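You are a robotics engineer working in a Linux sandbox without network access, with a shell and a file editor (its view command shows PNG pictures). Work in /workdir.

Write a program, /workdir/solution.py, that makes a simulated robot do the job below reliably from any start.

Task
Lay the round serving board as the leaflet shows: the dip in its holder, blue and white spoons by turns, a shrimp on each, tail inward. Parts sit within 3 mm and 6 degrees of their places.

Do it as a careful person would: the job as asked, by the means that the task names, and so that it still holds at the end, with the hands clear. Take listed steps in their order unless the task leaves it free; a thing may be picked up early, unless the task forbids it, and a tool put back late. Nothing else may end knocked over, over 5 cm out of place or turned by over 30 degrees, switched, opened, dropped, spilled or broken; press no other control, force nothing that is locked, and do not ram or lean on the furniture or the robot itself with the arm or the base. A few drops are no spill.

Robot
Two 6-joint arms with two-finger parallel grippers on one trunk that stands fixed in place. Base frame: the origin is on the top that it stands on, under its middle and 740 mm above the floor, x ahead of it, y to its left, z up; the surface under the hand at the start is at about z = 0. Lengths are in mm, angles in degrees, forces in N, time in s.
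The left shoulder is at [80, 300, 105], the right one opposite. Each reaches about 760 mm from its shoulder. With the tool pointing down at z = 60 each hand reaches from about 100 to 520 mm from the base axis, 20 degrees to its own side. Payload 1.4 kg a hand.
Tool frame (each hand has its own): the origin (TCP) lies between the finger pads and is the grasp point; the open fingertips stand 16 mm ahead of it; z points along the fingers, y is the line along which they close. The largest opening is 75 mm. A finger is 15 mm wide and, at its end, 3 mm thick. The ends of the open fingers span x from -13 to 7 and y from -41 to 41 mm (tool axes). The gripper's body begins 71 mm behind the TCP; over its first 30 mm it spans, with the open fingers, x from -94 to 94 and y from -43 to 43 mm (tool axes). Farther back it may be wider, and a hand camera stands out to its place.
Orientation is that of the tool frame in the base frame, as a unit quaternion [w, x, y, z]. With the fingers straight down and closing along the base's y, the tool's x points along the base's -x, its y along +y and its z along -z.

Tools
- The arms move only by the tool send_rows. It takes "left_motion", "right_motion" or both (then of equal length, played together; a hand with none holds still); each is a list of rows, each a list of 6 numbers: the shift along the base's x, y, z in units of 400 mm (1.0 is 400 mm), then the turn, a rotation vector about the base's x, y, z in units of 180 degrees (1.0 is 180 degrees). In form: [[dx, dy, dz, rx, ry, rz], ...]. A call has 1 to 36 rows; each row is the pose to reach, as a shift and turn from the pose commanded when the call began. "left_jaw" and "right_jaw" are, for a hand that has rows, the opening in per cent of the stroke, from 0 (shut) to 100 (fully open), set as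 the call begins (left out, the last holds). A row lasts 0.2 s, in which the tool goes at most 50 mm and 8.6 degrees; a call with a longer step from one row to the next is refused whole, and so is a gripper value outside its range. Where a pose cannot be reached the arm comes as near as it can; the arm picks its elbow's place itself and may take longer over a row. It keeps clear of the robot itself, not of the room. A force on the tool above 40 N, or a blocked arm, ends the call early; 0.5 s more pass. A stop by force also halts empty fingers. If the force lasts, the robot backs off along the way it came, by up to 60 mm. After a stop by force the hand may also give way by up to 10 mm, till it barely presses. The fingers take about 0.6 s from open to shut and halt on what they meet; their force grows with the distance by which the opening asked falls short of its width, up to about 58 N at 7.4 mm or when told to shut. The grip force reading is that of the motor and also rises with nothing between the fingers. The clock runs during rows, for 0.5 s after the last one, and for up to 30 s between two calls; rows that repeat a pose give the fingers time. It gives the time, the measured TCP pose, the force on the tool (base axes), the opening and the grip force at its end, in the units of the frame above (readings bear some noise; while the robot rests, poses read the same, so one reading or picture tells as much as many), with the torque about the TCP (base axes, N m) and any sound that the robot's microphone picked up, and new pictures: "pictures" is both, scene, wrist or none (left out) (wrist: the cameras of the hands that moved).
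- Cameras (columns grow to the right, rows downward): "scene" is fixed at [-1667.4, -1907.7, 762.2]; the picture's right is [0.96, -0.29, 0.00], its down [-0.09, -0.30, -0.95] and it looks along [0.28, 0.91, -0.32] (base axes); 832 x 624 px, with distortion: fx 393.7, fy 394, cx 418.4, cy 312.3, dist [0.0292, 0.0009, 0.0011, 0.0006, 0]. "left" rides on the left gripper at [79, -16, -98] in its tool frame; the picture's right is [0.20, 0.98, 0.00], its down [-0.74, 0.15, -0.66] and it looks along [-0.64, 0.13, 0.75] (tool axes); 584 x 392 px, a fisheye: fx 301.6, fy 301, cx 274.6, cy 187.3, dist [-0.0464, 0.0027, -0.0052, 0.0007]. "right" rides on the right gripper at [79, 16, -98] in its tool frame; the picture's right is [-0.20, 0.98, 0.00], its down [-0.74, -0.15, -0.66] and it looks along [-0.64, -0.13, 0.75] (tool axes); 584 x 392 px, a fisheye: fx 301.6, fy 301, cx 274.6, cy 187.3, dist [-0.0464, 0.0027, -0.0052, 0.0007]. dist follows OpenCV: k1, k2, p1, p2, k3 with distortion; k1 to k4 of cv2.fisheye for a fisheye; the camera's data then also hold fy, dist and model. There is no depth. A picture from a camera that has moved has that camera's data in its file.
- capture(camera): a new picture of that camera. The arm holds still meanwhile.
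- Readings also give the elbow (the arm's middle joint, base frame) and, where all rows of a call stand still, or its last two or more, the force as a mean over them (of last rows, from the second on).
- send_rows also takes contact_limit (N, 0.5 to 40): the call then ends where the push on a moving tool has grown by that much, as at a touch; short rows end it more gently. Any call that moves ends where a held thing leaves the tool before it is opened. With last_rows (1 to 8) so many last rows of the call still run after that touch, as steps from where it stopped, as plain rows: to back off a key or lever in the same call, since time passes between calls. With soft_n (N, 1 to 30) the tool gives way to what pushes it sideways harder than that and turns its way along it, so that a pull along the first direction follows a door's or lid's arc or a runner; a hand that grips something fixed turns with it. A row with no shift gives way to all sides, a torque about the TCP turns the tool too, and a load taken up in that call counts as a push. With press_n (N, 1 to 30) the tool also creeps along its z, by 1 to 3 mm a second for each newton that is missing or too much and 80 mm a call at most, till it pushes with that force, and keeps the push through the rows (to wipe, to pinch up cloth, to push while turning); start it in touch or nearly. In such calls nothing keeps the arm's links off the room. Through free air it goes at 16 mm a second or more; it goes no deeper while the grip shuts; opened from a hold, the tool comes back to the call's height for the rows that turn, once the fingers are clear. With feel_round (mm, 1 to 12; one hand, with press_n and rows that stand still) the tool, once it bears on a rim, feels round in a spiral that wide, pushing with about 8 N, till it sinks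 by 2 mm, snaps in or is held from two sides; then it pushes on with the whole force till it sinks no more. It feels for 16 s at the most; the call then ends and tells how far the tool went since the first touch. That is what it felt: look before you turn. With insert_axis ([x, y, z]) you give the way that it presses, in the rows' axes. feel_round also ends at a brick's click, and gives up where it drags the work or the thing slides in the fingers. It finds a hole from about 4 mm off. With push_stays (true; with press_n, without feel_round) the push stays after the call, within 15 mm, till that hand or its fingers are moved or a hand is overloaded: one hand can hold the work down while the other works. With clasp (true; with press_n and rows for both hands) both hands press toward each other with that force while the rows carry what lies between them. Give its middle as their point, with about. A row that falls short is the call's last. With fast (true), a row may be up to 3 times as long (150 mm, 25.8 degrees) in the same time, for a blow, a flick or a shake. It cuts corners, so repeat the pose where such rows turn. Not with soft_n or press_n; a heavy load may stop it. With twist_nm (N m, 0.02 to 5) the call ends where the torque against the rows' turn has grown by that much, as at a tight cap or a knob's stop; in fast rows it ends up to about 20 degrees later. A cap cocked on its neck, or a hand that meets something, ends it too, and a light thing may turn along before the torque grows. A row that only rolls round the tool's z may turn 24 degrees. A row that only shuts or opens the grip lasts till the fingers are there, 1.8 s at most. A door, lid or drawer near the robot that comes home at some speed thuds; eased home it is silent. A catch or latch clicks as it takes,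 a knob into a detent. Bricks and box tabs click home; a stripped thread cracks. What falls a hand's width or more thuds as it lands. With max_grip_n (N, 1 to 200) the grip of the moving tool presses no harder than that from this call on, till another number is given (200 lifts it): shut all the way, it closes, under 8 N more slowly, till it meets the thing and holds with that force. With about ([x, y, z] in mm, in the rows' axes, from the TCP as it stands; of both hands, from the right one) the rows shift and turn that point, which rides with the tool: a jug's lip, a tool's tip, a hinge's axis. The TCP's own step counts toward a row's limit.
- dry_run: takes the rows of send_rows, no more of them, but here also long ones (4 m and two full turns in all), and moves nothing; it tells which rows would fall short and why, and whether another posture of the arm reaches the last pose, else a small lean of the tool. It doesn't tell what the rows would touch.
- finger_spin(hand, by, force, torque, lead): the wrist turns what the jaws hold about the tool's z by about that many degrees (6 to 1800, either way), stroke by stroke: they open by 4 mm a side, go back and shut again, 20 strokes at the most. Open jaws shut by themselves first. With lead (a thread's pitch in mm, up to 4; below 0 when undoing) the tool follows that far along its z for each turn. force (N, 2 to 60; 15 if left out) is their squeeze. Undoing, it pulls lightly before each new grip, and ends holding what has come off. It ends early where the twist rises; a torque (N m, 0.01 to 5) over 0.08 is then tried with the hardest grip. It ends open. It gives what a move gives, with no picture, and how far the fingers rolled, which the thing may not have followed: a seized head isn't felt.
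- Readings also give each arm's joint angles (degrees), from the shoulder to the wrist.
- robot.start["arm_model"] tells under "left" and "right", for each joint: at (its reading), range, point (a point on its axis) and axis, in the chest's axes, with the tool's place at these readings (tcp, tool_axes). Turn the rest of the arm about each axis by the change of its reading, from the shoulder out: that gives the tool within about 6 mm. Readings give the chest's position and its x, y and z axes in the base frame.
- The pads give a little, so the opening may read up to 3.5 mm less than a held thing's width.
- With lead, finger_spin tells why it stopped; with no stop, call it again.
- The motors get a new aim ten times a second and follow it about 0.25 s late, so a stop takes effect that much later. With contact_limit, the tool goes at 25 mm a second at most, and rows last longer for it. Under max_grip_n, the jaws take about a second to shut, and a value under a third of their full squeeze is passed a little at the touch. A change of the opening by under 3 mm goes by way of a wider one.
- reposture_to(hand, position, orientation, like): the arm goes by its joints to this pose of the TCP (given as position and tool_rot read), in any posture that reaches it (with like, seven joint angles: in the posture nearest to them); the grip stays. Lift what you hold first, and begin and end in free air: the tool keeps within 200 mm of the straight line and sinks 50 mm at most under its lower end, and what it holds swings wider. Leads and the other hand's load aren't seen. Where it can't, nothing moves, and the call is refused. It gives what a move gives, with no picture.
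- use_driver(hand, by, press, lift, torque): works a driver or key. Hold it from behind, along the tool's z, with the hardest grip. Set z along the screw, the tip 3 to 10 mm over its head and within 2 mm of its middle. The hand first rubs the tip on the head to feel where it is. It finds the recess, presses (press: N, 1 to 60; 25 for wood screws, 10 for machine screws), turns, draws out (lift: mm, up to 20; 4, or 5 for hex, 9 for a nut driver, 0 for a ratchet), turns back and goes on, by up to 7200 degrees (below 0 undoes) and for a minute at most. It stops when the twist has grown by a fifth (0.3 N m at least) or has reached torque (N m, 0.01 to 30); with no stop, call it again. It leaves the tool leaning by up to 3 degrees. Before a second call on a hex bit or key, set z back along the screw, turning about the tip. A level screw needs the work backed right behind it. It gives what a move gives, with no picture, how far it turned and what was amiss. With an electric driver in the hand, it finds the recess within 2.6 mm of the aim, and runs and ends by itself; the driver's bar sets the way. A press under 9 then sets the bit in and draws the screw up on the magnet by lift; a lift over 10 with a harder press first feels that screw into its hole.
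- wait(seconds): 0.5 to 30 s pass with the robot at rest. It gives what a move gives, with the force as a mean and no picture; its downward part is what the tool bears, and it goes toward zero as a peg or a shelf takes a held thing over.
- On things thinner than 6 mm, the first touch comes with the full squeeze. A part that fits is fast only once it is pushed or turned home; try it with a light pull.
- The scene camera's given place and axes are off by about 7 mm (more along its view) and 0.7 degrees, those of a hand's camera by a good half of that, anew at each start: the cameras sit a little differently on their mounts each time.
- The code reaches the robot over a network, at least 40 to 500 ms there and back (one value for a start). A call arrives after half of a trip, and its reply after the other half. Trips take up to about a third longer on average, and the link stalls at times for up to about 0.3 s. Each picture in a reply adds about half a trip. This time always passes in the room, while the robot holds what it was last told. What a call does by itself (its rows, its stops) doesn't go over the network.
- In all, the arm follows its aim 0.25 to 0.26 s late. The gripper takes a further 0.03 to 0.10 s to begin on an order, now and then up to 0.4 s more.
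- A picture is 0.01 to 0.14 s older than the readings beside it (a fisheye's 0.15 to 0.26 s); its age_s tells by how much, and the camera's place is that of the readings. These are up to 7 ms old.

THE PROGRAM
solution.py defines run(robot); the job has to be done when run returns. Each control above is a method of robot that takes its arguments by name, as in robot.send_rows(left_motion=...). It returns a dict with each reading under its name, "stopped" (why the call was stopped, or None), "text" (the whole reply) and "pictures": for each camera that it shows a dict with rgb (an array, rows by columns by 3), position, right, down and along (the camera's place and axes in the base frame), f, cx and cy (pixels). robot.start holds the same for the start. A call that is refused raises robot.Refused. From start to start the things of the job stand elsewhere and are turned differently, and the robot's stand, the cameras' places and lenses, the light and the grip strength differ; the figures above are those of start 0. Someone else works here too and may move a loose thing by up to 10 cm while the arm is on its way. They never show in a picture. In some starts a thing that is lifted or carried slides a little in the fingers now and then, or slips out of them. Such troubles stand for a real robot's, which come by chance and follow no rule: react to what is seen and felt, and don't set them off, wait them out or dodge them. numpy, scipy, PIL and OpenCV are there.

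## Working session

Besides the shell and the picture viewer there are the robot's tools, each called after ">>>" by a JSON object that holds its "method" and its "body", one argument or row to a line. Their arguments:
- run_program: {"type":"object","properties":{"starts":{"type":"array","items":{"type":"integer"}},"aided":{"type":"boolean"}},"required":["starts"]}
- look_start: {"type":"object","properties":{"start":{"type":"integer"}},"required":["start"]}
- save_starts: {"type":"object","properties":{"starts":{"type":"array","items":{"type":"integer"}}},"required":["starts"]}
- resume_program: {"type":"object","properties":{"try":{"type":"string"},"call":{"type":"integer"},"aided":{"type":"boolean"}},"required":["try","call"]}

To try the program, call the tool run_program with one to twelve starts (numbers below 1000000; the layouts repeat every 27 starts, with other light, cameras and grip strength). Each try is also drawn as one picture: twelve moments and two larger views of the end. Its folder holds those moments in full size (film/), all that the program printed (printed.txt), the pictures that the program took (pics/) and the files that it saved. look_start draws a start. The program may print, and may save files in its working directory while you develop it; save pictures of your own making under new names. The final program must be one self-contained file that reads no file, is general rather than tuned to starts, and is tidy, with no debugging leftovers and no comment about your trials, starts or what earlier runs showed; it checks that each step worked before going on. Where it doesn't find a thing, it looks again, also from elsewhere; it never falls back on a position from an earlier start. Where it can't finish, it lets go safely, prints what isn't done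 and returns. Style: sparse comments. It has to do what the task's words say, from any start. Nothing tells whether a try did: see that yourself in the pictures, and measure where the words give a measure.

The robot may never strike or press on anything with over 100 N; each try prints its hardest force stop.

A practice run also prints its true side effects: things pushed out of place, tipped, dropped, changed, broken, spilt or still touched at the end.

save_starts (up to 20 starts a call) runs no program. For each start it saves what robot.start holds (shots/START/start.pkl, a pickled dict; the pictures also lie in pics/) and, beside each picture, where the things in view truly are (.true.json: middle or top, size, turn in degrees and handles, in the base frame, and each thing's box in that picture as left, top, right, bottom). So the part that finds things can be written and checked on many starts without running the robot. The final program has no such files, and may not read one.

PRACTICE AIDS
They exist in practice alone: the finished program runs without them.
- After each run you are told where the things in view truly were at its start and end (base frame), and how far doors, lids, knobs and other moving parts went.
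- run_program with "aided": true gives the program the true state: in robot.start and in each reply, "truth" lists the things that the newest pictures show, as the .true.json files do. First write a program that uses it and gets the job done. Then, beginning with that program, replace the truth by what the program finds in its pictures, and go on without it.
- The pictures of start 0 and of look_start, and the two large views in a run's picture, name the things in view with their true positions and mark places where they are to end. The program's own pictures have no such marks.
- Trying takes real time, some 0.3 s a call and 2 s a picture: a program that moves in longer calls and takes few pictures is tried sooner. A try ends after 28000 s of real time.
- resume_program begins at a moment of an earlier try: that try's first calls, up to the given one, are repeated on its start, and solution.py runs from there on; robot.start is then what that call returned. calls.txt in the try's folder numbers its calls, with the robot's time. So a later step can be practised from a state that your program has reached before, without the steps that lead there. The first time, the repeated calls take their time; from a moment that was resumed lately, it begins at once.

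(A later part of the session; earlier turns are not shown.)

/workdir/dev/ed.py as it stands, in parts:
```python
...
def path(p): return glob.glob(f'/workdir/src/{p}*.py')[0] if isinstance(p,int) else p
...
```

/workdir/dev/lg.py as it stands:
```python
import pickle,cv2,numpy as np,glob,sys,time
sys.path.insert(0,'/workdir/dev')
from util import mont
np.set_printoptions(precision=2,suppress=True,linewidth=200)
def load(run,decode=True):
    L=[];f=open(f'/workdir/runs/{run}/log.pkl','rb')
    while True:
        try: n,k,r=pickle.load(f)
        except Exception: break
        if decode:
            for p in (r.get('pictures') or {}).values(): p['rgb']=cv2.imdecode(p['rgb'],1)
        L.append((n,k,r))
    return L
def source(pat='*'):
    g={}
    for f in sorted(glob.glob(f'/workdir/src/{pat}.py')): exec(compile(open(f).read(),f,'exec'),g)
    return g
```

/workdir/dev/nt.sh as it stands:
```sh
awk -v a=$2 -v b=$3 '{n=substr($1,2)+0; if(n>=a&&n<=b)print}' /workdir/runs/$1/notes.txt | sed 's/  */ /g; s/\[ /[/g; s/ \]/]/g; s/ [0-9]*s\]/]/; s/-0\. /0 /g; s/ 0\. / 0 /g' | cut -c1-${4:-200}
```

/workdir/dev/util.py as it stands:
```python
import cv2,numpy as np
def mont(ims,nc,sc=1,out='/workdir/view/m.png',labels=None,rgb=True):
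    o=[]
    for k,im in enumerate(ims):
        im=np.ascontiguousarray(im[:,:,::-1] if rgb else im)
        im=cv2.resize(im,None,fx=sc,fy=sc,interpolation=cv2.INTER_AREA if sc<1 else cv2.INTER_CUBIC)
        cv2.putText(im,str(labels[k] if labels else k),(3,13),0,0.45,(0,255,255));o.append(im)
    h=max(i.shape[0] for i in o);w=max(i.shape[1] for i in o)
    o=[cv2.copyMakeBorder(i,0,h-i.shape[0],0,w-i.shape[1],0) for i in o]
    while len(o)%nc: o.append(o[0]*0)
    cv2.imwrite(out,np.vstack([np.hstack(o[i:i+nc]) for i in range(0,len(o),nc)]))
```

>>> {"method": "run_program", "body": {
  "starts": [45,65,52,61,13,14,19,21],
  "aided": true
}}

```text
start 45: the program ran to its end; ended at 910 s after 451 calls; force stops 0; side effects: none; picture: runs/022_start45/film.png
truly, at the start (base frame, mm): round serving board middle [266.0, 271.0, 12.0], turned -178.0 degrees; blue tasting spoon middle [166.0, 543.0, 17.0], turned 91.0 degrees; baked kataifi shrimp middle [282.0, -116.0, 18.0], turned 46.0 degrees; white tasting spoon middle [49.0, 654.0, 17.0], turned -1.0 degrees; baked kataifi shrimp middle [92.0, -104.0, 14.0], turned 90.0 degrees; blue tasting spoon middle [275.0, 498.0, 17.0], turned 68.0 degrees; baked kataifi shrimp middle [287.0, 95.0, 14.0], turned -5.0 degrees; white tasting spoon middle [250.0, 647.0, 17.0], turned 76.0 degrees; baked kataifi shrimp middle [384.0, -181.0, 18.0], turned -72.0 degrees; blue tasting spoon middle [366.0, 485.0, 17.0], turned 93.0 degrees; baked kataifi shrimp middle [422.0, -103.0, 18.0], turned -169.0 degrees; white tasting spoon middle [403.0, 660.0, 17.0], turned -104.0 degrees; baked kataifi shrimp middle [441.0, -165.0, 18.0], turned -78.0 degrees; copper dip holder middle [528.0, 553.0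, 14.0], turned -149.0 degrees; pepper dip cup middle [434.0, 79.0, 21.0], turned 173.0 degrees; aluminium oven tray middle [372.0, -136.0, 6.0], turned -75.0 degrees
truly, at the end (base frame, mm): round serving board middle [314.0, 256.0, 12.0], turned -178.0 degrees; blue tasting spoon middle [379.0, 150.0, 34.0], turned -60.0 degrees; baked kataifi shrimp middle [269.0, 327.0, 41.0], turned 122.0 degrees; white tasting spoon middle [257.0, 146.0, 34.0], turned -118.0 degrees; baked kataifi shrimp middle [228.0, 253.0, 41.0], turned -178.0 degrees; blue tasting spoon middle [369.0, 365.0, 34.0], turned 65.0 degrees; baked kataifi shrimp middle [398.0, 259.0, 41.0], turned 2.0 degrees; white tasting spoon middle [437.0, 261.0, 34.0], turned 2.0 degrees; baked kataifi shrimp middle [275.0, 180.0, 41.0], turned -118.0 degrees; blue tasting spoon middle [190.0, 251.0, 34.0], turned -177.0 degrees; baked kataifi shrimp middle [352.0, 330.0, 41.0], turned 62.0 degrees; white tasting spoon middle [247.0, 361.0, 34.0], turned 121.0 degrees; baked kataifi shrimp middle [359.0, 183.0, 41.0], turned -60.0 degrees; copper dip holder middle [314.0, 256.0, 31.0], turned 149.0 degrees; pepper dip cup middle [314.0, 256.0, 49.0], turned -155.0 degrees; spacer sleeve middle [85.0, -585.0, 31.0], turned -90.0 degrees
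real 957 s, cpu 107 s, 220 pics

start 65: the program ran to its end; ended at 1063 s after 581 calls; force stops 0; side effects: none; picture: runs/022_start65/film.png
truly, at the start (base frame, mm): round serving board middle [264.0, -362.0, 12.0], turned -86.0 degrees; blue tasting spoon middle [96.0, -136.0, 17.0], turned 56.0 degrees; baked kataifi shrimp middle [102.0, -602.0, 18.0], turned -14.0 degrees; white tasting spoon middle [152.0, 33.0, 17.0], turned 14.0 degrees; baked kataifi shrimp middle [133.0, -756.0, 18.0], turned -23.0 degrees; blue tasting spoon middle [260.0, -125.0, 17.0], turned -113.0 degrees; baked kataifi shrimp middle [222.0, -618.0, 18.0], turned 32.0 degrees; white tasting spoon middle [261.0, 56.0, 17.0], turned 92.0 degrees; baked kataifi shrimp middle [202.0, -715.0, 18.0], turned -79.0 degrees; blue tasting spoon middle [391.0, -122.0, 17.0], turned 96.0 degrees; baked kataifi shrimp middle [419.0, -702.0, 14.0], turned 83.0 degrees; white tasting spoon middle [374.0, 89.0, 17.0], turned -10.0 degrees; baked kataifi shrimp middle [321.0, -753.0, 14.0], turned 23.0 degrees; copper dip holder middle [474.0, -77.0, 14.0], turned 32.0 degrees; pepper dip cup middle [404.0, -571.0, 21.0], turned 28.0 degrees; brass crank middle [367.0, 338.0, 17.0], turned -78.0 degrees
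truly, at the end (base frame, mm): round serving board middle [267.0, -360.0, 12.0], turned -86.0 degrees; blue tasting spoon middle [274.0, -483.0, 34.0], turned -86.0 degrees; baked kataifi shrimp middle [197.0, -406.0, 41.0], turned -146.0 degrees; white tasting spoon middle [164.0, -428.0, 34.0], turned -147.0 degrees; baked kataifi shrimp middle [273.0, -444.0, 41.0], turned -87.0 degrees; blue tasting spoon middle [156.0, -306.0, 34.0], turned 155.0 degrees; baked kataifi shrimp middle [189.0, -322.0, 41.0], turned 154.0 degrees; white tasting spoon middle [378.0, -414.0, 34.0], turned -26.0 degrees; baked kataifi shrimp middle [342.0, -397.0, 41.0], turned -27.0 degrees; blue tasting spoon middle [369.0, -290.0, 34.0], turned 35.0 degrees; baked kataifi shrimp middle [261.0, -275.0, 41.0], turned 93.0 degrees; baked kataifi shrimp middle [337.0, -313.0, 41.0], turned 33.0 degrees; copper dip holder middle [267.0, -360.0, 31.0], turned -9.0 degrees; pepper dip cup middle [267.0, -360.0, 49.0], turned -75.0 degrees; aluminium oven tray middle [196.0, -669.0, 6.0], turned -82.0 degrees; flanged mill foot middle [290.0, 610.0, 26.0], turned -90.0 degrees
real 1168 s, cpu 132 s, 272 pics

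start 52: the program ran to its end; ended at 1557 s after 533 calls; force stops 1, the hardest at 40 N; side effects: none; picture: runs/022_start52/film.png
truly, at the start (base frame, mm): round serving board middle [275.0, 249.0, 12.0], turned 178.0 degrees; blue tasting spoon middle [103.0, 480.0, 17.0], turned 109.0 degrees; baked kataifi shrimp middle [122.0, -100.0, 14.0], turned -125.0 degrees; white tasting spoon middle [112.0, 624.0, 17.0], turned 35.0 degrees; baked kataifi shrimp middle [188.0, -164.0, 18.0], turned -92.0 degrees; blue tasting spoon middle [219.0, 493.0, 17.0], turned -126.0 degrees; baked kataifi shrimp middle [243.0, -66.0, 18.0], turned -94.0 degrees; white tasting spoon middle [284.0, 675.0, 17.0], turned 101.0 degrees; baked kataifi shrimp middle [244.0, -162.0, 18.0], turned -85.0 degrees; blue tasting spoon middle [329.0, 501.0, 17.0], turned 82.0 degrees; baked kataifi shrimp middle [442.0, 29.0, 14.0], turned -25.0 degrees; white tasting spoon middle [495.0, 650.0, 17.0], turned 115.0 degrees; baked kataifi shrimp middle [303.0, -160.0, 18.0], turned -91.0 degrees; copper dip holder middle [448.0, 501.0, 14.0], turned -164.0 degrees; pepper dip cup middle [409.0, -86.0, 21.0], turned -23.0 degrees; leaflet middle [607.0, 196.0, 133.0], turned -90.0 degrees
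truly, at the end (base frame, mm): round serving board middle [277.0, 230.0, 12.0], turned 177.0 degrees; baked kataifi shrimp middle [122.0, -100.0, 14.0], turned -125.0 degrees; white tasting spoon middle [333.0, 121.0, 34.0], turned -63.0 degrees; baked kataifi shrimp middle [188.0, -164.0, 18.0], turned -92.0 degrees; blue tasting spoon middle [210.0, 127.0, 34.0], turned -122.0 degrees; white tasting spoon middle [345.0, 335.0, 34.0], turned 57.0 degrees; blue tasting spoon middle [401.0, 225.0, 34.0], turned -3.0 degrees; baked kataifi shrimp middle [442.0, 29.0, 14.0], turned -25.0 degrees; white tasting spoon middle [502.0, 669.0, 14.0], turned 144.0 degrees; copper dip holder middle [277.0, 231.0, 31.0], turned 1.0 degrees; spacer sleeve middle [85.0, -585.0, 31.0], turned -90.0 degrees; spacer sleeve middle [125.0, -530.0, 31.0], turned -90.0 degrees; black drive hub middle [95.0, -725.0, 7.0], turned -90.0 degrees; copper hot plate middle [280.0, -635.0, 11.0], turned -90.0 degrees; brass nozzle middle [85.0, -860.0, 28.0], turned -90.0 degrees; domed brass lid middle [240.0, 950.0, 12.0], turned -90.0 degrees
Not done: 1 x white spoon not in place.
Not done: 6 x shrimp not in place.
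real 1881 s, cpu 675 s, 258 pics

start 61: the program ran to its end; ended at 1057 s after 544 calls; force stops 0; side effects: none; picture: runs/022_start61/film.png
truly, at the start (base frame, mm): round serving board middle [275.0, -377.0, 12.0], turned -87.0 degrees; baked kataifi shrimp middle [45.0, -536.0, 14.0], turned -132.0 degrees; white tasting spoon middle [190.0, 118.0, 17.0], turned -161.0 degrees; baked kataifi shrimp middle [66.0, -693.0, 14.0], turned -99.0 degrees; blue tasting spoon middle [303.0, -104.0, 17.0], turned 88.0 degrees; baked kataifi shrimp middle [286.0, -646.0, 18.0], turned -96.0 degrees; white tasting spoon middle [292.0, 41.0, 17.0], turned 92.0 degrees; baked kataifi shrimp middle [284.0, -742.0, 18.0], turned -87.0 degrees; blue tasting spoon middle [404.0, -153.0, 17.0], turned 85.0 degrees; baked kataifi shrimp middle [259.0, -553.0, 14.0], turned -171.0 degrees; white tasting spoon middle [428.0, -8.0, 17.0], turned -160.0 degrees; baked kataifi shrimp middle [357.0, -723.0, 18.0], turned 82.0 degrees; copper dip holder middle [485.0, -149.0, 14.0], turned -162.0 degrees; pepper dip cup middle [450.0, -621.0, 21.0], turned -121.0 degrees; brass crank middle [367.0, 338.0, 17.0], turned -78.0 degrees; domed brass lid middle [240.0, 350.0, 12.0], turned -90.0 degrees
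truly, at the end (base frame, mm): round serving board middle [280.0, -375.0, 12.0], turned -87.0 degrees; blue tasting spoon middle [169.0, -319.0, 34.0], turned 153.0 degrees; white tasting spoon middle [176.0, -444.0, 34.0], turned -147.0 degrees; baked kataifi shrimp middle [351.0, -328.0, 41.0], turned 33.0 degrees; blue tasting spoon middle [287.0, -500.0, 34.0], turned -89.0 degrees; baked kataifi shrimp middle [285.0, -460.0, 41.0], turned -86.0 degrees; white tasting spoon middle [390.0, -430.0, 34.0], turned -26.0 degrees; baked kataifi shrimp middle [355.0, -412.0, 41.0], turned -27.0 degrees; blue tasting spoon middle [385.0, -307.0, 34.0], turned 33.0 degrees; baked kataifi shrimp middle [204.0, -336.0, 41.0], turned 153.0 degrees; baked kataifi shrimp middle [276.0, -290.0, 41.0], turned 94.0 degrees; copper dip holder middle [280.0, -375.0, 31.0], turned -68.0 degrees; pepper dip cup middle [280.0, -375.0, 49.0], turned -103.0 degrees; flanged mill foot middle [290.0, 610.0, 26.0], turned -90.0 degrees; brass barrel middle [300.0, 460.0, 50.0], turned -90.0 degrees; aluminium oven tray middle [285.0, -695.0, 6.0], turned -90.0 degrees
real 1127 s, cpu 124 s, 262 pics

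start 13: the program ran to its end; ended at 971 s after 455 calls; force stops 0; side effects: none; picture: runs/022_start13/film.png
truly, at the start (base frame, mm): round serving board middle [270.0, 128.0, 12.0], turned 180.0 degrees; blue tasting spoon middle [180.0, 399.0, 17.0], turned 155.0 degrees; white tasting spoon middle [126.0, 585.0, 17.0], turned -46.0 degrees; baked kataifi shrimp middle [223.0, -207.0, 18.0], turned -94.0 degrees; blue tasting spoon middle [304.0, 368.0, 17.0], turned 92.0 degrees; baked kataifi shrimp middle [282.0, -112.0, 18.0], turned -96.0 degrees; white tasting spoon middle [278.0, 561.0, 17.0], turned 66.0 degrees; baked kataifi shrimp middle [324.0, -386.0, 14.0], turned -151.0 degrees; blue tasting spoon middle [394.0, 355.0, 17.0], turned 98.0 degrees; baked kataifi shrimp middle [438.0, -203.0, 14.0], turned -37.0 degrees; white tasting spoon middle [408.0, 567.0, 17.0], turned 72.0 degrees; baked kataifi shrimp middle [485.0, -331.0, 14.0], turned -112.0 degrees; copper dip holder middle [497.0, 425.0, 14.0], turned -165.0 degrees; pepper dip cup middle [534.0, -152.0, 21.0], turned -100.0 degrees; aluminium oven tray middle [281.0, -160.0, 6.0], turned -90.0 degrees; leaflet middle [557.0, 137.0, 133.0], turned -95.0 degrees
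truly, at the end (base frame, mm): round serving board middle [270.0, 128.0, 12.0], turned 180.0 degrees; blue tasting spoon middle [208.0, 236.0, 34.0], turned 120.0 degrees; baked kataifi shrimp middle [312.0, 201.0, 41.0], turned 59.0 degrees; white tasting spoon middle [146.0, 129.0, 34.0], turned 180.0 degrees; baked kataifi shrimp middle [185.0, 128.0, 41.0], turned 180.0 degrees; blue tasting spoon middle [208.0, 21.0, 34.0], turned -121.0 degrees; baked kataifi shrimp middle [355.0, 128.0, 41.0], turned -1.0 degrees; white tasting spoon middle [332.0, 234.0, 34.0], turned 60.0 degrees; baked kataifi shrimp middle [227.0, 53.0, 41.0], turned -120.0 degrees; blue tasting spoon middle [394.0, 128.0, 34.0], turned 0.0 degrees; baked kataifi shrimp middle [228.0, 203.0, 41.0], turned 119.0 degrees; white tasting spoon middle [331.0, 21.0, 34.0], turned -60.0 degrees; baked kataifi shrimp middle [312.0, 54.0, 41.0], turned -60.0 degrees; copper dip holder middle [270.0, 127.0, 31.0], turned -59.0 degrees; pepper dip cup middle [270.0, 128.0, 49.0], turned -176.0 degrees; spacer sleeve middle [125.0, -630.0, 31.0], turned -90.0 degrees
real 1014 s, cpu 123 s, 225 pics

start 14: the program ran to its end; ended at 1581 s after 776 calls; force stops 0; side effects: none; picture: runs/022_start14/film.png
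truly, at the start (base frame, mm): round serving board middle [319.0, -254.0, 12.0], turned -92.0 degrees; blue tasting spoon middle [81.0, -151.0, 17.0], turned 82.0 degrees; baked kataifi shrimp middle [307.0, -447.0, 14.0], turned 59.0 degrees; white tasting spoon middle [168.0, 88.0, 17.0], turned -27.0 degrees; baked kataifi shrimp middle [218.0, -661.0, 18.0], turned -92.0 degrees; blue tasting spoon middle [204.0, -37.0, 17.0], turned -79.0 degrees; baked kataifi shrimp middle [271.0, -588.0, 18.0], turned 179.0 degrees; white tasting spoon middle [288.0, 104.0, 17.0], turned 79.0 degrees; baked kataifi shrimp middle [274.0, -658.0, 18.0], turned -85.0 degrees; blue tasting spoon middle [379.0, -31.0, 17.0], turned 91.0 degrees; baked kataifi shrimp middle [421.0, -590.0, 14.0], turned 101.0 degrees; white tasting spoon middle [401.0, 220.0, 17.0], turned 76.0 degrees; baked kataifi shrimp middle [333.0, -656.0, 18.0], turned -91.0 degrees; copper dip holder middle [457.0, 77.0, 14.0], turned -120.0 degrees; pepper dip cup middle [437.0, -448.0, 21.0], turned 177.0 degrees; brass crank middle [367.0, 438.0, 17.0], turned -78.0 degrees
truly, at the end (base frame, mm): round serving board middle [319.0, -254.0, 12.0], turned -92.0 degrees; blue tasting spoon middle [214.0, -190.0, 34.0], turned 148.0 degrees; baked kataifi shrimp middle [320.0, -338.0, 41.0], turned -94.0 degrees; white tasting spoon middle [209.0, -313.0, 34.0], turned -151.0 degrees; baked kataifi shrimp middle [322.0, -169.0, 41.0], turned 88.0 degrees; blue tasting spoon middle [317.0, -377.0, 34.0], turned -91.0 degrees; baked kataifi shrimp middle [244.0, -294.0, 41.0], turned -152.0 degrees; white tasting spoon middle [425.0, -319.0, 34.0], turned -31.0 degrees; baked kataifi shrimp middle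 [394.0, -213.0, 41.0], turned 28.0 degrees; blue tasting spoon middle [427.0, -195.0, 34.0], turned 28.0 degrees; baked kataifi shrimp middle [246.0, -209.0, 41.0], turned 148.0 degrees; white tasting spoon middle [323.0, -130.0, 34.0], turned 88.0 degrees; baked kataifi shrimp middle [392.0, -298.0, 41.0], turned -32.0 degrees; copper dip holder middle [319.0, -254.0, 31.0], turned -30.0 degrees; pepper dip cup middle [320.0, -254.0, 49.0], turned -3.0 degrees; brass barrel middle [300.0, 560.0, 50.0], turned -90.0 degrees
real 1643 s, cpu 193 s, 372 pics

start 19: the program ran to its end; ended at 939 s after 500 calls; force stops 0; side effects: none; picture: runs/022_start19/film.png
truly, at the start (base frame, mm): round serving board middle [278.0, -343.0, 12.0], turned 10.0 degrees; baked kataifi shrimp middle [56.0, -521.0, 14.0], turned 94.0 degrees; white tasting spoon middle [199.0, 84.0, 17.0], turned -120.0 degrees; baked kataifi shrimp middle [33.0, -757.0, 14.0], turned -144.0 degrees; blue tasting spoon middle [291.0, -108.0, 17.0], turned 81.0 degrees; baked kataifi shrimp middle [247.0, -574.0, 18.0], turned 99.0 degrees; white tasting spoon middle [292.0, 41.0, 17.0], turned 92.0 degrees; baked kataifi shrimp middle [244.0, -661.0, 18.0], turned -48.0 degrees; blue tasting spoon middle [372.0, -90.0, 17.0], turned 82.0 degrees; baked kataifi shrimp middle [352.0, -585.0, 18.0], turned -89.0 degrees; white tasting spoon middle [425.0, 71.0, 17.0], turned 143.0 degrees; baked kataifi shrimp middle [351.0, -681.0, 18.0], turned -94.0 degrees; copper dip holder middle [511.0, -50.0, 14.0], turned -6.0 degrees; pepper dip cup middle [488.0, -688.0, 21.0], turned 71.0 degrees; brass crank middle [367.0, 338.0, 17.0], turned -78.0 degrees; domed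 brass lid middle [240.0, 350.0, 12.0], turned -90.0 degrees
truly, at the end (base frame, mm): round serving board middle [278.0, -343.0, 12.0], turned 10.0 degrees; blue tasting spoon middle [158.0, -366.0, 34.0], turned -167.0 degrees; baked kataifi shrimp middle [195.0, -357.0, 41.0], turned -170.0 degrees; white tasting spoon middle [236.0, -461.0, 34.0], turned -110.0 degrees; baked kataifi shrimp middle [307.0, -262.0, 41.0], turned 70.0 degrees; blue tasting spoon middle [321.0, -225.0, 34.0], turned 70.0 degrees; baked kataifi shrimp middle [223.0, -278.0, 41.0], turned 130.0 degrees; white tasting spoon middle [399.0, -321.0, 34.0], turned 10.0 degrees; baked kataifi shrimp middle [250.0, -423.0, 41.0], turned -110.0 degrees; blue tasting spoon middle [357.0, -437.0, 34.0], turned -50.0 degrees; baked kataifi shrimp middle [332.0, -408.0, 41.0], turned -50.0 degrees; white tasting spoon middle [198.0, -249.0, 34.0], turned 130.0 degrees; baked kataifi shrimp middle [361.0, -326.0, 41.0], turned 10.0 degrees; copper dip holder middle [277.0, -344.0, 31.0], turned 95.0 degrees; pepper dip cup middle [278.0, -344.0, 49.0], turned 96.0 degrees; flanged mill foot middle [290.0, 610.0, 26.0], turned -90.0 degrees
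real 1045 s, cpu 121 s, 248 pics

start 21: the program ran to its end; ended at 540 s after 262 calls; force stops 0; side effects: none; picture: runs/022_start21/film.png
truly, at the start (base frame, mm): round serving board middle [347.0, 242.0, 12.0], turned 1.0 degrees; blue tasting spoon middle [43.0, 450.0, 17.0], turned 159.0 degrees; baked kataifi shrimp middle [143.0, 27.0, 18.0], turned -92.0 degrees; white tasting spoon middle [50.0, 606.0, 17.0], turned 60.0 degrees; baked kataifi shrimp middle [140.0, -78.0, 18.0], turned -86.0 degrees; blue tasting spoon middle [267.0, 499.0, 17.0], turned 97.0 degrees; baked kataifi shrimp middle [225.0, 1.0, 18.0], turned -19.0 degrees; white tasting spoon middle [210.0, 651.0, 17.0], turned -122.0 degrees; blue tasting spoon middle [374.0, 467.0, 17.0], turned 96.0 degrees; baked kataifi shrimp middle [448.0, -42.0, 14.0], turned -84.0 degrees; white tasting spoon middle [464.0, 659.0, 17.0], turned -55.0 degrees; baked kataifi shrimp middle [356.0, -231.0, 14.0], turned -106.0 degrees; copper dip holder middle [451.0, 531.0, 14.0], turned 89.0 degrees; pepper dip cup middle [361.0, 28.0, 21.0], turned -96.0 degrees; domed brass lid middle [240.0, 950.0, 12.0], turned -90.0 degrees; aluminium oven tray middle [196.0, -29.0, 6.0], turned -97.0 degrees
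truly, at the end (base frame, mm): round serving board middle [347.0, 242.0, 12.0], turned 1.0 degrees; blue tasting spoon middle [43.0, 450.0, 17.0], turned 159.0 degrees; baked kataifi shrimp middle [143.0, 27.0, 18.0], turned -92.0 degrees; white tasting spoon middle [50.0, 606.0, 17.0], turned 60.0 degrees; baked kataifi shrimp middle [140.0, -78.0, 18.0], turned -86.0 degrees; blue tasting spoon middle [223.0, 240.0, 34.0], turned -180.0 degrees; baked kataifi shrimp middle [225.0, 1.0, 18.0], turned -19.0 degrees; white tasting spoon middle [210.0, 651.0, 17.0], turned -122.0 degrees; blue tasting spoon middle [407.0, 350.0, 34.0], turned 61.0 degrees; baked kataifi shrimp middle [448.0, -42.0, 14.0], turned -84.0 degrees; white tasting spoon middle [464.0, 659.0, 17.0], turned -55.0 degrees; copper dip holder middle [346.0, 242.0, 31.0], turned -105.0 degrees; pepper dip cup middle [347.0, 242.0, 49.0], turned -65.0 degrees; spacer sleeve middle [85.0, -585.0, 31.0], turned -90.0 degrees; spacer sleeve middle [125.0, -530.0, 31.0], turned -90.0 degrees; black drive hub middle [95.0, -725.0, 7.0], turned -90.0 degrees
Not done: 1 x blue spoon not in place.
Not done: 3 x white spoon not in place.
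Not done: 6 x shrimp not in place.
real 696 s, cpu 136 s, 122 pics
```

```bash
cd /workdir; for s in 45 65 52 61; do echo == $s; grep "room\| left [0-9-]\| down\|TROUBLE\|inspect board" runs/022_start$s/notes.txt | sed 's/  */ /g' | cut -c1-210 | head -22; done
```

```text
== 45
[46 109s] make room 35.86 [ 19.3 -23. 0. ] [ -2.7 -2. 37.8 53.7 0.3 -27.8] [inf inf 0.5 0.4 0.4 0.4] est-true [-6.6 -0.7 -1.1] yaw 0.2 tilt 0.1/0 z [0.0, 23.0]
[49 153s] down [-1.4 -1. -5.7 0.2 -0. -0. ]
[49 153s] left 47.92 [-1.4 -1. -5.7 0.2 -0. -0. ]
[50 155s] left 20.65 [-15.3 22.9 -5.8 -3. -3.1 0.2]
[51 157s] left 6.63 [-23.3 34.4 -6.1 -1.8 -3.1 0.2]
[52 158s] left -0.66 [-27.7 40.3 -6.1 -1.6 -3.1 0.4]
[63 190s] room 81.4 [306.8 255.2 0. ] -57.61 est-true [-3.2 -6.5 -1.1] yaw 0.4 tilt 0.0/0 z [0.0, 23.0]
[98 257s] inspect board 0.98 [ 0.2 -0.2 0. 0. 0. -0. ]
[132 316s] inspect board 0.99 [-0.2 0. 0. 0. -0. 0. ]
[206 447s] inspect board 0.92 [-0.1 -0. 0. 0. -0. 0. ]
[289 596s] inspect board 0.94 [-0.2 0. 0. 0. -0. -0.1]
[449 899s] inspect board 0.94 [-0.3 0.2 -0. 0. -0.1 -0.1]
== 65
[46 101s] make room 56.35 [9. 0. 0.] [-24.3 0.7 35.7 57.8 -0.6 52.1] [0.5 0.5 0.5 0.5 0.5 0.7] est-true [ 8.3 -5.4 -1.1] yaw -0.0 tilt 0.1/0 z [0.0, 23.0]
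[48 139s] down [ 0.9 -0.2 0.1 0.4 -0.4 -0.4]
[48 139s] left 27.91 [ 0.9 -0.2 0.1 0.4 -0.4 -0.4]
[49 141s] left 11.17 [-15.8 -1.9 -0.2 -0.5 -2.5 -0.4]
[50 142s] left 10.33 [-16.7 -2. -0.3 -0.5 -4.6 -0.5]
[51 144s] left 9.57 [-17.4 -1.9 -0.6 -0.7 -6.7 -0.6]
[62 165s] room 55.84 [ 273.2 -361.9 -0. ] 33.96 est-true [ 7.7 -5.1 -1.1] yaw -0.0 tilt 0.0/0 z [0.0, 23.0]
[62 165s] make room 55.84 [8.5 3.1 0. ] [-21.8 2.8 33.5 57.9 -0.5 34.5] [0.5 0.5 0.5 0.5 1.3 inf] est-true [ 7.7 -5.1 -1.1] yaw -0.0 tilt 0.0/0 z [0.0, 23.0]
[64 174s] down [ 0.3 0.2 0.1 0.2 -0.3 -0.3]
[64 174s] left 27.32 [ 0.3 0.2 0.1 0.2 -0.3 -0.3]
[65 176s] left 10.53 [-14.6 -8.1 -0.1 0.1 -2.2 -0.2]
[66 177s] left 9.49 [-15.5 -8.6 -0.5 0.9 -4. -0.4]
[67 179s] left 8.76 [-16.2 -8.8 -0.5 1.9 -6. -0.4]
[79 205s] room 58.34 [ 275.9 -360.3 -0. ] -85.81 est-true [ 0.9 8.8 -1.1] yaw 0.2 tilt 0.0/0 z [0.0, 23.0]
[79 205s] make room 58.34 [5.6 2.1 0. ] [-21.3 3.2 33.1 57.9 -0.5 35.1] [0.5 0.5 0.5 0.5 1.2 inf] est-true [ 0.9 8.8 -1.1] yaw 0.2 tilt 0.0/0 z [0.0, 23.0]
[81 214s] down [ 1.3 -0.9 0.1 0.1 -0.3 -0.3]
[81 214s] left 24.87 [ 1.3 -0.9 0.1 0.1 -0.3 -0.3]
[82 216s] left 7.75 [-14.4 -7.8 -0.3 0. -1.4 -0.1]
[83 218s] left 7.0 [-15.1 -8.2 -0.4 0.3 -3.2 -0.1]
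[84 219s] left 5.91 [-16.1 -8.7 -0.4 1.1 -5. -0.3]
[97 252s] room 58.31 [ 275.7 -359.9 0. ] -145.83 est-true [-7.2 4.8 -1.1] yaw 0.2 tilt 0.0/0 z [0.0, 23.0]
[135 311s] inspect board 0.96 [ 0.4 -0.6 -0. -0. -0. 0. ]
== 52
[51 148s] make room 43.04 [ 10.5 -18.2 0. ] [ -9.8 -1.9 37.3 51. 0.3 -22.2] [inf inf 0.8 0.4 0.4 0.4] est-true [-7.1 8.3 -1.1] yaw 0.0 tilt 0.1/0 z [0.0, 23.0]
[53 160s] down [ 0.1 -0.4 -0. -0.1 -0.1 0.1]
[53 160s] left 39.39 [ 0.1 -0.4 -0. -0.1 -0.1 0.1]
[54 162s] left 21.5 [-8.9 15.1 -1. -4.5 -2.4 0.2]
[55 164s] left 17.88 [-9.4 18.9 -1.6 -5.6 -3.3 0.4]
[56 166s] left 13.02 [-10.4 24. -2.9 -6.9 -4.4 0.8]
[67 187s] room 49.01 [266.6 240.6 0. ] -62.41 est-true [ -4. -10.7 -1.1] yaw -0.4 tilt 0.1/0 z [0.0, 23.0]
[67 187s] make room 49.01 [ -0. -18. 0.] [-16.2 0. 35.4 50.9 0.2 1.3] [inf inf inf 0.4 0.4 0.4] est-true [ -4. -10.7 -1.1] yaw -0.4 tilt 0.1/0 z [0.0, 23.0]
[69 195s] down [ 1.9 -0.9 0.3 -0.1 0. 0.5]
[69 195s] left 36.94 [ 1.9 -0.9 0.3 -0.1 0. 0.5]
[70 197s] left 16.93 [ 2.6 19.1 -0.6 -4.5 -0.5 0.4]
[71 199s] left 13.99 [ 3.3 22. -1.2 -5.9 -0.3 0.5]
[72 201s] left 8.34 [ 4.2 27.7 -2.4 -7.3 -0.4 0.8]
[83 226s] room 56.64 [266. 231.2 0. ] 177.38 est-true [10.9 1.3 -1.1] yaw 0.4 tilt 0.1/0 z [0.0, 23.0]
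[83 226s] make room 56.64 [ 1.6 -8.9 0. ] [-16.6 0.3 35.1 50.9 0.2 -9. ] [inf inf inf 0.4 0.4 0.4] est-true [10.9 1.3 -1.1] yaw 0.4 tilt 0.1/0 z [0.0, 23.0]
[85 234s] down [-1.1 0.5 -0. -0.2 -0.2 0.4]
[85 234s] left 26.33 [-1.1 0.5 -0. -0.2 -0.2 0.4]
[86 236s] left 9.83 [-3.2 16.9 -0.4 -1.9 -0.7 0. ]
[87 238s] left 7.3 [-2.5 19.6 -0.4 -3.5 -0.6 0.4]
[88 240s] left 6.38 [-3. 20.4 -1.1 -5.3 -0.9 0.4]
[99 260s] room 58.62 [265.9 228.4 0. ] 177.18 est-true [11. 2.1 -1.1] yaw 0.2 tilt 0.0/0 z [0.0, 23.0]
[114 289s] TROUBLE Trouble('stopped in row 10 (left hand): the held thing left the tool; the commanded pose is now the measured one')
== 61
[45 107s] make room 52.3 [11.8 2.1 0. ] [-25.2 1.8 34.5 54.2 -2.6 40.1] [0.4 0.4 0.4 0.4 0.6 inf] est-true [-0.2 3.1 -1.1] yaw 0.5 tilt 0.1/0 z [0.0, 23.0]
[47 144s] down [ 0.9 -0.1 -0.4 0.6 -0.1 -0.2]
[47 144s] left 30.9 [ 0.9 -0.1 -0.4 0.6 -0.1 -0.2]
[48 146s] left 13.52 [-15.9 -4.8 -0.8 -0.1 -3.2 -0.1]
[49 148s] left 12.69 [-16.7 -5.1 -1. -0.1 -5.5 -0.2]
[50 150s] left 10.88 [-18.3 -6.4 -1.9 0.5 -7.1 -0.5]
[61 172s] room 53.53 [ 274.3 -373.7 -0. ] -146.47 est-true [ 0.9 -3.4 -1.1] yaw 0.5 tilt 0.0/0 z [0.0, 23.0]
[61 172s] make room 53.53 [11.8 2.1 0. ] [-25. 1.9 34.3 54.2 -2.6 40.4] [0.4 0.4 0.4 0.4 0.6 inf] est-true [ 0.9 -3.4 -1.1] yaw 0.5 tilt 0.0/0 z [0.0, 23.0]
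[63 182s] down [-0.4 0.4 -0.4 0.4 -0.3 -0.3]
[63 182s] left 29.69 [-0.4 0.4 -0.4 0.4 -0.3 -0.3]
[64 184s] left 13.25 [-16.1 -5.3 -0.8 -0.1 -3.3 -0.1]
[65 186s] left 12.56 [-16.8 -5.3 -0.9 0.2 -5.1 -0.2]
[66 188s] left 11.45 [-17.8 -5.8 -1.2 0.8 -7.1 -0.3]
[77 210s] room 54.8 [ 275.7 -373. 0. ] 33.66 est-true [-1.1 4.3 -1.1] yaw 0.7 tilt 0.0/0 z [0.0, 23.0]
[77 210s] make room 54.8 [11.8 2.1 0. ] [-24.7 2.1 34.1 54.2 -2.6 40.6] [0.4 0.4 0.4 0.4 0.6 inf] est-true [-1.1 4.3 -1.1] yaw 0.7 tilt 0.0/0 z [0.0, 23.0]
[79 220s] down [ 1.3 0.1 -0.3 0.3 -0.3 -0.2]
[79 220s] left 31.34 [ 1.3 0.1 -0.3 0.3 -0.3 -0.2]
[80 222s] left 12.99 [-16.3 -5.8 -1.1 -0.4 -3.3 -0.2]
[81 223s] left 12.17 [-17.1 -5.9 -1.3 -0.1 -5.1 -0.2]
[82 225s] left 11.32 [-17.8 -6.4 -1.4 0.5 -6.8 -0.2]
[94 258s] room 56.28 [ 277.4 -372.5 0. ] 33.79 est-true [-0.8 3.6 -1.1] yaw 0.8 tilt 0.0/0 z [0.0, 23.0]
[133 332s] inspect board 0.96 [ 0.5 -0.2 0. -0. 0. -0. ]
```

```bash
cd /workdir; for s in 21 14 13 19; do echo == $s; grep "TROUBLE\|survey\|fault [1-9]\|inf inf" runs/022_start$s/notes.txt | sed 's/  */ /g' | cut -c1-170 | uniq | head -24; done; python dev/ev.py runs/022_*
```

```text
== 21
[51 164s] survey 40 views [(array([512., 244.]), 1.09)]
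[150 344s] TROUBLE Trouble('the left arm fell short')
[180 397s] TROUBLE Trouble('the left arm fell short')
[184 404s] TROUBLE Trouble('the left arm fell short')
[188 411s] TROUBLE Trouble('the left arm fell short')
[192 418s] TROUBLE Trouble('the left arm fell short')
[196 425s] TROUBLE Trouble('the left arm fell short')
[200 431s] TROUBLE Trouble('the left arm fell short')
[204 438s] TROUBLE Trouble('the left arm fell short')
[208 445s] TROUBLE Trouble('the left arm fell short')
[212 452s] TROUBLE Trouble('the left arm fell short')
[216 459s] TROUBLE Trouble('the left arm fell short')
[220 466s] TROUBLE Trouble('the left arm fell short')
[224 472s] TROUBLE Trouble('the left arm fell short')
[228 480s] TROUBLE Trouble('the left arm fell short')
[232 486s] TROUBLE Trouble('the left arm fell short')
[236 493s] TROUBLE Trouble('the left arm fell short')
[240 501s] TROUBLE Trouble('the left arm fell short')
[244 507s] TROUBLE Trouble('the left arm fell short')
[248 514s] TROUBLE Trouble('the left arm fell short')
[252 521s] TROUBLE Trouble('the left arm fell short')
[256 528s] TROUBLE Trouble('the left arm fell short')
[260 534s] TROUBLE Trouble('the left arm fell short')
== 14
[45 110s] survey 38 views [(array([ 512., -284.]), 1.1), (array([440., 716.]), 0.94)]
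[88 223s] TROUBLE Astray('the dip is not where it was')
[309 660s] TROUBLE Trouble('the board is not as it was')
[330 715s] plan blue spoon [ 323.5 -353.3 26.6] seat 4 [inf inf]
[478 981s] plan shrimp [ 337.4 -448.3 15.9] seat 4 [inf inf]
[554 1136s] inspect blue spoon 4 0.51 0.83 free 4.33 12.6 fault 1.4 [-5.9 1.4 1.6] | err [ 1. -0.5 -0.3] yaw 0.0 true tilt 12 z [4.0, 61.0]
[554 1136s] inspect shrimp 3 0.91 0.92 free 0.13 0.53 fault 1.04 [ 2.3 -0.6 -0.4] | err [0.4 0.1 0. ] yaw -0.4 true tilt 0 z [27.0, 56.0]
[554 1136s] inspect shrimp 4 0.47 0.53 free 3.27 11.06 fault 1.4 [ 2. -1. 8.3] | err [-4. 24.1 4.7] yaw 178.9 true tilt 69 z [19.0, 66.0]
[630 1290s] inspect blue spoon 4 0.79 0.78 free -0.65 0.98 fault 1.14 [-0.8 1.3 3.5] | err [0.6 0.3 0. ] yaw -0.5 true tilt 0 z [17.0, 51.0]
[630 1290s] inspect shrimp 4 0.45 0.49 free -0.05 9.0 fault 1.4 [ 3. -0.6 9.8] | err [-5.1 25.3 -0.2] yaw 178.6 true tilt 56 z [22.0, 61.0]
[643 1324s] TROUBLE Astray('the shrimp is not in the fingers')
[698 1424s] TROUBLE Astray('the shrimp is not where it was')
[743 1510s] inspect shrimp 4 0.67 0.71 free 1.05 25.49 fault 1.4 [-3.2 1. 1.1] | err [-0.9 -0.3 1.1] yaw 0.1 true tilt 102 z [23.0, 61.0]
[775 1572s] inspect shrimp 4 0.74 0.76 free 0.49 12.35 fault 1.4 [-0.1 1.9 -1.5] | err [-0.8 -0.4 1.2] yaw 0.2 true tilt 72 z [23.0, 60.0]
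== 13
[45 108s] survey 38 views [(array([464., 148.]), 1.1)]
== 19
[49 142s] survey 40 views [(array([ 524., -352.]), 1.12), (array([448., 624.]), 1.04)]
[180 377s] TROUBLE Astray('the blue spoon is not where it was')
[237 480s] TROUBLE Trouble('stopped in row 8 (right hand): the held thing left the tool; the commanded pose is now the measured one')
[238 482s] TROUBLE Astray('the white spoon is not in the fingers')
022_start13 n=14 alt worst 2.0 mm 1 deg | b1:0.3/1 b3:0.5/0 b5:1.1/0 d0:0.0/0 h0:1.0/0 s0:0.5/0 s1:2.0/0 s2:0.9/0 s3:0.5/1 s4:0.3/1 s5:1.8/1 w0:1.1/0 w2:0.8/0 w4:1.0/0
022_start14 n=14 alt worst 4.0 mm 72 deg | b0:2.3/1 b2:1.5/0 b4:1.5/0 d0:1.0/0 h0:0.0/0 s0:4.0/72 s1:1.5/0 s2:1.4/0 s3:0.6/0 s4:1.4/0 s5:0.5/0 w1:1.3/1 w3:0.7/0 w5:1.4/1
022_start19 n=14 alt worst 2.3 mm 3 deg | b1:2.1/0 b3:2.2/3 b5:0.7/0 d0:1.0/0 h0:1.4/0 s0:2.3/0 s1:1.6/0 s2:0.7/0 s3:0.7/0 s4:1.1/0 s5:0.4/0 w0:0.8/0 w2:0.9/0 w4:2.0/0
022_start21 n=4 alt worst 1.0 mm 1 deg | b1:0.1/0 b3:0.5/1 d0:0.0/0 h0:1.0/0
022_start45 n=14 alt worst 3.0 mm 3 deg | b0:0.9/1 b2:1.3/2 b4:3.0/3 d0:0.0/0 h0:0.0/0 s0:1.6/0 s1:1.5/0 s2:1.4/2 s3:0.5/0 s4:1.8/0 s5:0.7/0 w1:1.4/0 w3:0.8/0 w5:1.6/1
022_start52 n=7 alt worst 2.2 mm 1 deg | b1:0.6/1 b3:1.6/0 b5:1.0/0 d0:2.2/0 h0:1.0/0 w2:1.0/0 w4:1.6/0
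022_start61 n=14 alt worst 1.8 mm 2 deg | b0:1.8/2 b2:1.6/0 b4:1.0/0 d0:0.0/0 h0:0.0/0 s0:0.8/1 s1:1.4/0 s2:1.0/0 s3:0.7/1 s4:1.0/0 s5:1.3/0 w1:1.1/1 w3:0.6/1 w5:1.8/0
022_start65 n=14 alt worst 2.3 mm 1 deg | b0:1.6/0 b2:1.0/1 b4:0.1/1 d0:0.0/0 h0:0.0/0 s0:0.3/1 s1:0.9/1 s2:0.3/1 s3:0.7/1 s4:2.3/0 s5:1.3/0 w1:0.1/0 w3:1.0/0 w5:1.2/1
```

```bash
cd /workdir; sed -n '47,54p' runs/022_start45/calls.txt | cut -c1-260; sh dev/nt.sh 022_start21 146 192 150 | grep -v "gauge\| board" | head -40; cd dev; python - <<'E'
from lg import *
L=load('022_start45',False)
for i in range(46,55): print(i,L[i][1].get('left_jaw'),len(L[i][1].get('left_motion',[])),L[i][2]['left_gripper_width'],L[i][2]['left_ft_force'],L[i][2]['left_position'])
L=load('022_start21',False)
for i in (149,150,151,179,180,181,182,183,184): 
    r=L[i][2];print(i,len(L[i][1].get('left_motion',[])),r['left_joint angles'],r['left_position'],[l for l in r['text'].split('\n') if 'reach' in l or 'short' in l])
E
```

```text
47 147.1 s send_rows
48 150.4 s send_rows
49 152.7 s send_rows
50 154.7 s send_rows
51 156.6 s send_rows
52 158.2 s send_rows
53 160.3 s send_rows
54 162.6 s send_rows
[147] set 0.89 [-0.5 0.1 -0.1 0 0 0.5] | err [-0.4 0 -0.1] yaw 0.5 true tilt 0 z [17.0, 51.0]
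[147] plan blue spoon [66.8 440.9 -0.] seat 3 [1.9 inf]
[147] fetch left [180. 0 8.] [62.5 -28.5 60.6 57. 9.8 82.1]
[149] locate 1 0.95 [0.9 0 -0.8 0 0. -0.1] est-true [-0.5 -0.5 -0.8] yaw -0.2 tilt 0.0/0 z [0.0, 34.0]
[150] TROUBLE Trouble('the left arm fell short')
[151] plan blue spoon [271.1 474.1 0.] seat 3 [2.1 inf]
[151] fetch left [180. 0 8.] [27.1 -2.4 42.5 45.5 8.8 108.5]
[153] locate 1 0.95 [0.4 -0.9 -1.2 0 0 0.2] est-true [-0.4 -1. -1.2] yaw 0.6 tilt 0.1/0 z [0.0, 34.0]
[155] locate 2 0.97 [-0.1 0 -0.3 0 0. 0.1] est-true [-0.5 -0.8 -1.5] yaw 0.7 tilt 0.1/0 z [0.0, 34.0]
[155] miss 25 [1.8 0.7 1.1 0.2 -1.1 -0.1]
[157] locate 3 0.87 [0 0 0.1 0 0. -0.1] est-true [-0.5 -0.9 -1.4] yaw 0.6 tilt 0.1/0 z [0.0, 34.0]
[157] miss 0 [3. 1.3 2.9 0.2 -1.2 -0.4]
[159] locate 4 0.87 [0.2 -0.3 -0.3 0 0 -0.] est-true [-0.8 -1. -1.7] yaw 0.6 tilt 0.1/0 z [0.0, 34.0]
[159] miss 0 [1.8 1.5 2.1 0.2 -1.1 -0.2]
[161] locate 5 0.95 [0.3 -0.2 0.4 0 0 -0.] est-true [-1. -1.3 -1.3] yaw 0.5 tilt 0.0/0 z [0.0, 34.0]
[161] miss 0 [1. 0.8 1.4 -0.3 -1.1 -0.2]
[163] closed 42.8 0.96 [0.5 -1. 0.7 -0.8 0 0.5] est-true [-0.2 -0.6 -1.1] yaw 0.2 tilt 0.7/0 z [0.0, 34.0]
[165] deliver 3 [249.4 240.8 17.] [-13.2 2.3 33.8 59.8 -1.9 -14.5]
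[169] miss [0.3 -0.7 -8.7 0.4 0 -0.2]
[171] miss [-0.2 1.3 -2.2 1.1 -0.3 0.2]
[173] miss [-0.6 1. -0.2 0.8 -0.5 -0.1]
[177] set 0.94 [-0.7 -1.4 -0.1 0 0.1 -0.1] | err [-0.1 -0.7 -0.1] yaw 0.9 true tilt 0 z [17.0, 51.0]
[177] plan blue spoon [67.7 440.9 -0.8] seat 5 [2. inf]
[177] fetch left [0 0 -0.] [103.3 -21.5 54.9 54.2 2. -56.9]
[179] locate 1 0.87 [-2.1 0.1 -1.3 0 0 0.] est-true [1.5 0.2 -2.1] yaw -0.2 tilt 0.0/0 z [0.0, 34.0]
[180] TROUBLE Trouble('the left arm fell short')
[181] plan blue spoon [65.5 441. -2.1] seat 5 [3.3 inf]
[181] fetch left [0 0 -16.] [87.5 -29.9 58.6 53.7 17.2 -72.]
[183] locate 1 0.87 [0.8 0.2 0.5 0 0.1 0.1] est-true [0.8 -0.2 -1.5] yaw -0.1 tilt 0.1/0 z [0.0, 34.0]
[184] TROUBLE Trouble('the left arm fell short')
[185] plan blue spoon [66.3 441.2 -1.6] seat 5 [4.8 inf]
[185] fetch left [0 0 8.] [109.9 -15. 52.6 55.2 -3.9 -50.2]
[187] locate 1 0.95 [0.3 -0.6 -0.4 0 0 0.1] est-true [0.3 0.4 -1.9] yaw -0.0 tilt 0.1/0 z [0.0, 34.0]
[188] TROUBLE Trouble('the left arm fell short')
[189] plan blue spoon [66.6 440.5 -2.] seat 5 [5.1 inf]
[189] fetch left [0 0 -24.] [76.9 -30.7 59.7 55.4 25.9 -82.7]
[191] locate 1 0.88 [-0.2 0.6 0.9 0 0.1 -0.3] est-true [0.7 -0.3 -1.] yaw -0.3 tilt 0.2/0 z [0.0, 34.0]
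[192] TROUBLE Trouble('the left arm fell short')
46 None 0 74.9 [0.1, -0.8, -1.2] [59.5, 599.0, 199.5]
47 None 0 74.9 [-0.1, -0.1, -0.6] [59.3, 599.5, 199.6]
48 5.333333333333333 13 3.6 [-0.1, 1.4, -0.2] [268.5, 271.0, 94.4]
49 None 8 3.6 [1.8, -0.4, 4.6] [267.6, 271.3, 38.8]
50 None 7 3.2 [-2.2, 2.7, 5.0] [281.4, 247.0, 38.7]
51 None 6 3.2 [0.3, 0.3, 4.2] [289.4, 235.3, 38.9]
52 None 5 3.2 [0.3, 1.1, 4.3] [293.8, 229.3, 39.0]
53 None 7 3.2 [0.4, -1.0, 3.5] [279.2, 260.3, 39.2]
54 None 8 3.6 [-0.4, 0.4, 0.3] [278.1, 259.4, 97.5]
149 1 [-65.7, -25.9, 0.0, 134.8, 69.9, 99.4, -85.3] [60.2, 472.2, 89.2] []
150 7 [-62.9, -30.0, 0.0, 143.2, 65.0, 99.9, -82.8] [59.3, 456.0, 61.9] ["left hand out of reach, approached as far as the arm can: row 4 (row 4: the arm would meet the robot's body; short by 6.0 mm and 0.0 degrees)"]
151 8 [-65.1, -26.3, 0.0, 128.3, 77.0, 99.9, -84.9] [60.2, 471.1, 119.4] []
179 1 [-101.4, -19.9, 0.0, 130.2, 66.8, 91.0, 58.2] [60.1, 473.4, 83.0] []
180 7 [-105.1, -24.3, 0.0, 140.2, 59.4, 91.2, 55.1] [51.9, 455.6, 50.1] ["left hand out of reach, approached as far as the arm can: row 5 (row 5: the arm would meet the robot's body; short by 3.0 mm and 0.0 degrees)"]
181 8 [-102.9, -21.1, 0.0, 125.4, 72.8, 91.5, 57.4] [54.8, 468.9, 107.0] []
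182 4 [-87.3, -25.0, 0.0, 132.4, 67.1, 106.6, 72.9] [61.0, 470.7, 82.6] []
183 1 [-87.3, -25.0, 0.0, 132.4, 67.1, 106.6, 72.9] [61.0, 470.6, 82.5] []
184 7 [-86.9, -29.2, 0.0, 140.6, 62.1, 107.0, 73.0] [60.2, 456.6, 56.9] ["left hand out of reach, approached as far as the arm can: row 4 (row 4: the arm would meet the robot's body; short by 5.0 mm and 0.0 degrees)"]
```

```bash
cd /workdir; grep -l dry_run runs/*/solution.py | head; cd dev; python - <<'E'
from lg import *
L=load('022_start45',False)
for i in (46,56,57,58,59):
    print(i,[(t['centre'],t['yaw']) for t in L[i][2].get('truth') or [] if 'board' in t['name']])
import os
n=0
for run in sorted(os.listdir('/workdir/runs')):
    if not os.path.exists(f'/workdir/runs/{run}/log.pkl') or run<'012': continue
    for i,(nm,k,r) in enumerate(load(run,False)):
        for l in r.get('text','').split('\n'):
            if 'out of reach' in l and 'meet' in l and n<45:
                s=l.split()[0];a=r[s+'_joint angles'];sg=1 if s=='left' else -1;n+=1
                print(run,i,s[0],np.round([-sg*a[0],a[1],a[3]-90,a[4],sg*(a[5]-90),-sg*a[6]]),np.round(r[s+'_position']),r[s+'_gripper_width'],l[l.index('would'):][6:52])
E
```

```text
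runs/004_start0/solution.py
runs/010_start10/solution.py
46 [([266.0, 271.0, 12.0], -178.0)]
56 [([314.0, 256.0, 12.0], -178.0)]
57 [([314.0, 256.0, 12.0], -178.0)]
58 [([314.0, 256.0, 12.0], -178.0)]
59 [([314.0, 256.0, 12.0], -178.0)]
020_start3 503 l [-79.  43. -35.  83.  -1.  52.] [ 170. -106.   87.] 40.3 meet the other arm; short by 11.0 mm and 0.0 d
020_start8 292 r [101.  -2.  83. -90. -42.  -2.] [112.  26. 122.] 42.8 meet the robot's body; short by 13.0 mm and 2.
021_start24 139 l [-94. -16.  55.  67.  45.  59.] [196. 182. 100.] 74.4 meet the robot's body; short by 4.0 mm and 5.0
021_start24 186 l [  85.  -32.   60.   56.  -12. -104.] [150. 452.  41.] 63.8 meet the robot's body; short by 7.0 mm and 0.0
022_start21 150 l [ 63. -30.  53.  65.  10.  83.] [ 59. 456.  62.] 63.8 meet the robot's body; short by 6.0 mm and 0.0
022_start21 180 l [105. -24.  50.  59.   1. -55.] [ 52. 456.  50.] 63.6 meet the robot's body; short by 3.0 mm and 0.0
022_start21 184 l [ 87. -29.  51.  62.  17. -73.] [ 60. 457.  57.] 63.8 meet the robot's body; short by 5.0 mm and 0.0
022_start21 188 l [108. -16.  45.  65.  -3. -51.] [ 54. 452.  58.] 63.8 meet the robot's body; short by 10.0 mm and 0.
022_start21 192 l [ 77. -31.  52.  63.  25. -83.] [ 64. 457.  57.] 63.8 meet the robot's body; short by 7.0 mm and 0.0
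022_start21 196 l [ 95. -27.  49.  62.  10. -64.] [ 55. 455.  57.] 63.6 meet the robot's body; short by 6.0 mm and 0.0
022_start21 200 l [ 77. -31.  51.  64.  25. -84.] [ 65. 456.  60.] 63.8 meet the robot's body; short by 7.0 mm and 0.0
022_start21 204 l [109. -16.  46.  63.  -3. -50.] [ 52. 452.  53.] 63.8 meet the robot's body; short by 5.0 mm and 0.0
022_start21 208 l [ 96. -27.  49.  62.   8. -64.] [ 59. 455.  58.] 63.8 meet the robot's body; short by 5.0 mm and 0.0
022_start21 212 l [ 77. -30.  52.  64.  26. -84.] [ 61. 457.  57.] 63.6 meet the robot's body; short by 6.0 mm and 0.0
022_start21 216 l [108. -16.  46.  64.  -3. -50.] [ 54. 452.  55.] 63.8 meet the robot's body; short by 8.0 mm and 0.0
022_start21 220 l [ 96. -27.  50.  61.   9. -65.] [ 59. 456.  56.] 63.8 meet the robot's body; short by 4.0 mm and 0.0
022_start21 224 l [ 76. -30.  51.  64.  26. -84.] [ 62. 456.  58.] 63.6 meet the robot's body; short by 6.0 mm and 0.0
022_start21 228 l [109. -17.  46.  64.  -3. -50.] [ 52. 452.  54.] 63.8 meet the robot's body; short by 7.0 mm and 0.0
022_start21 232 l [ 86. -30.  51.  62.  17. -74.] [ 61. 456.  58.] 63.8 meet the robot's body; short by 4.0 mm and 0.0
022_start21 236 l [108. -17.  46.  64.  -3. -51.] [ 54. 453.  54.] 63.6 meet the robot's body; short by 6.0 mm and 0.0
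022_start21 240 l [ 76. -30.  52.  64.  26. -84.] [ 65. 456.  58.] 63.8 meet the robot's body; short by 5.0 mm and 0.0
022_start21 244 l [ 95. -27.  50.  61.  10. -64.] [ 55. 456.  56.] 63.8 meet the robot's body; short by 5.0 mm and 0.0
022_start21 248 l [108. -16.  45.  65.  -3. -52.] [ 56. 452.  56.] 63.8 meet the robot's body; short by 9.0 mm and 0.0
022_start21 252 l [ 76. -31.  52.  64.  26. -83.] [ 64. 457.  58.] 63.8 meet the robot's body; short by 6.0 mm and 0.0
022_start21 256 l [ 95. -26.  50.  62.  10. -64.] [ 55. 456.  55.] 63.8 meet the robot's body; short by 5.0 mm and 0.0
022_start21 260 l [108. -16.  45.  65.  -3. -52.] [ 56. 452.  56.] 63.8 meet the robot's body; short by 9.0 mm and 0.0
```

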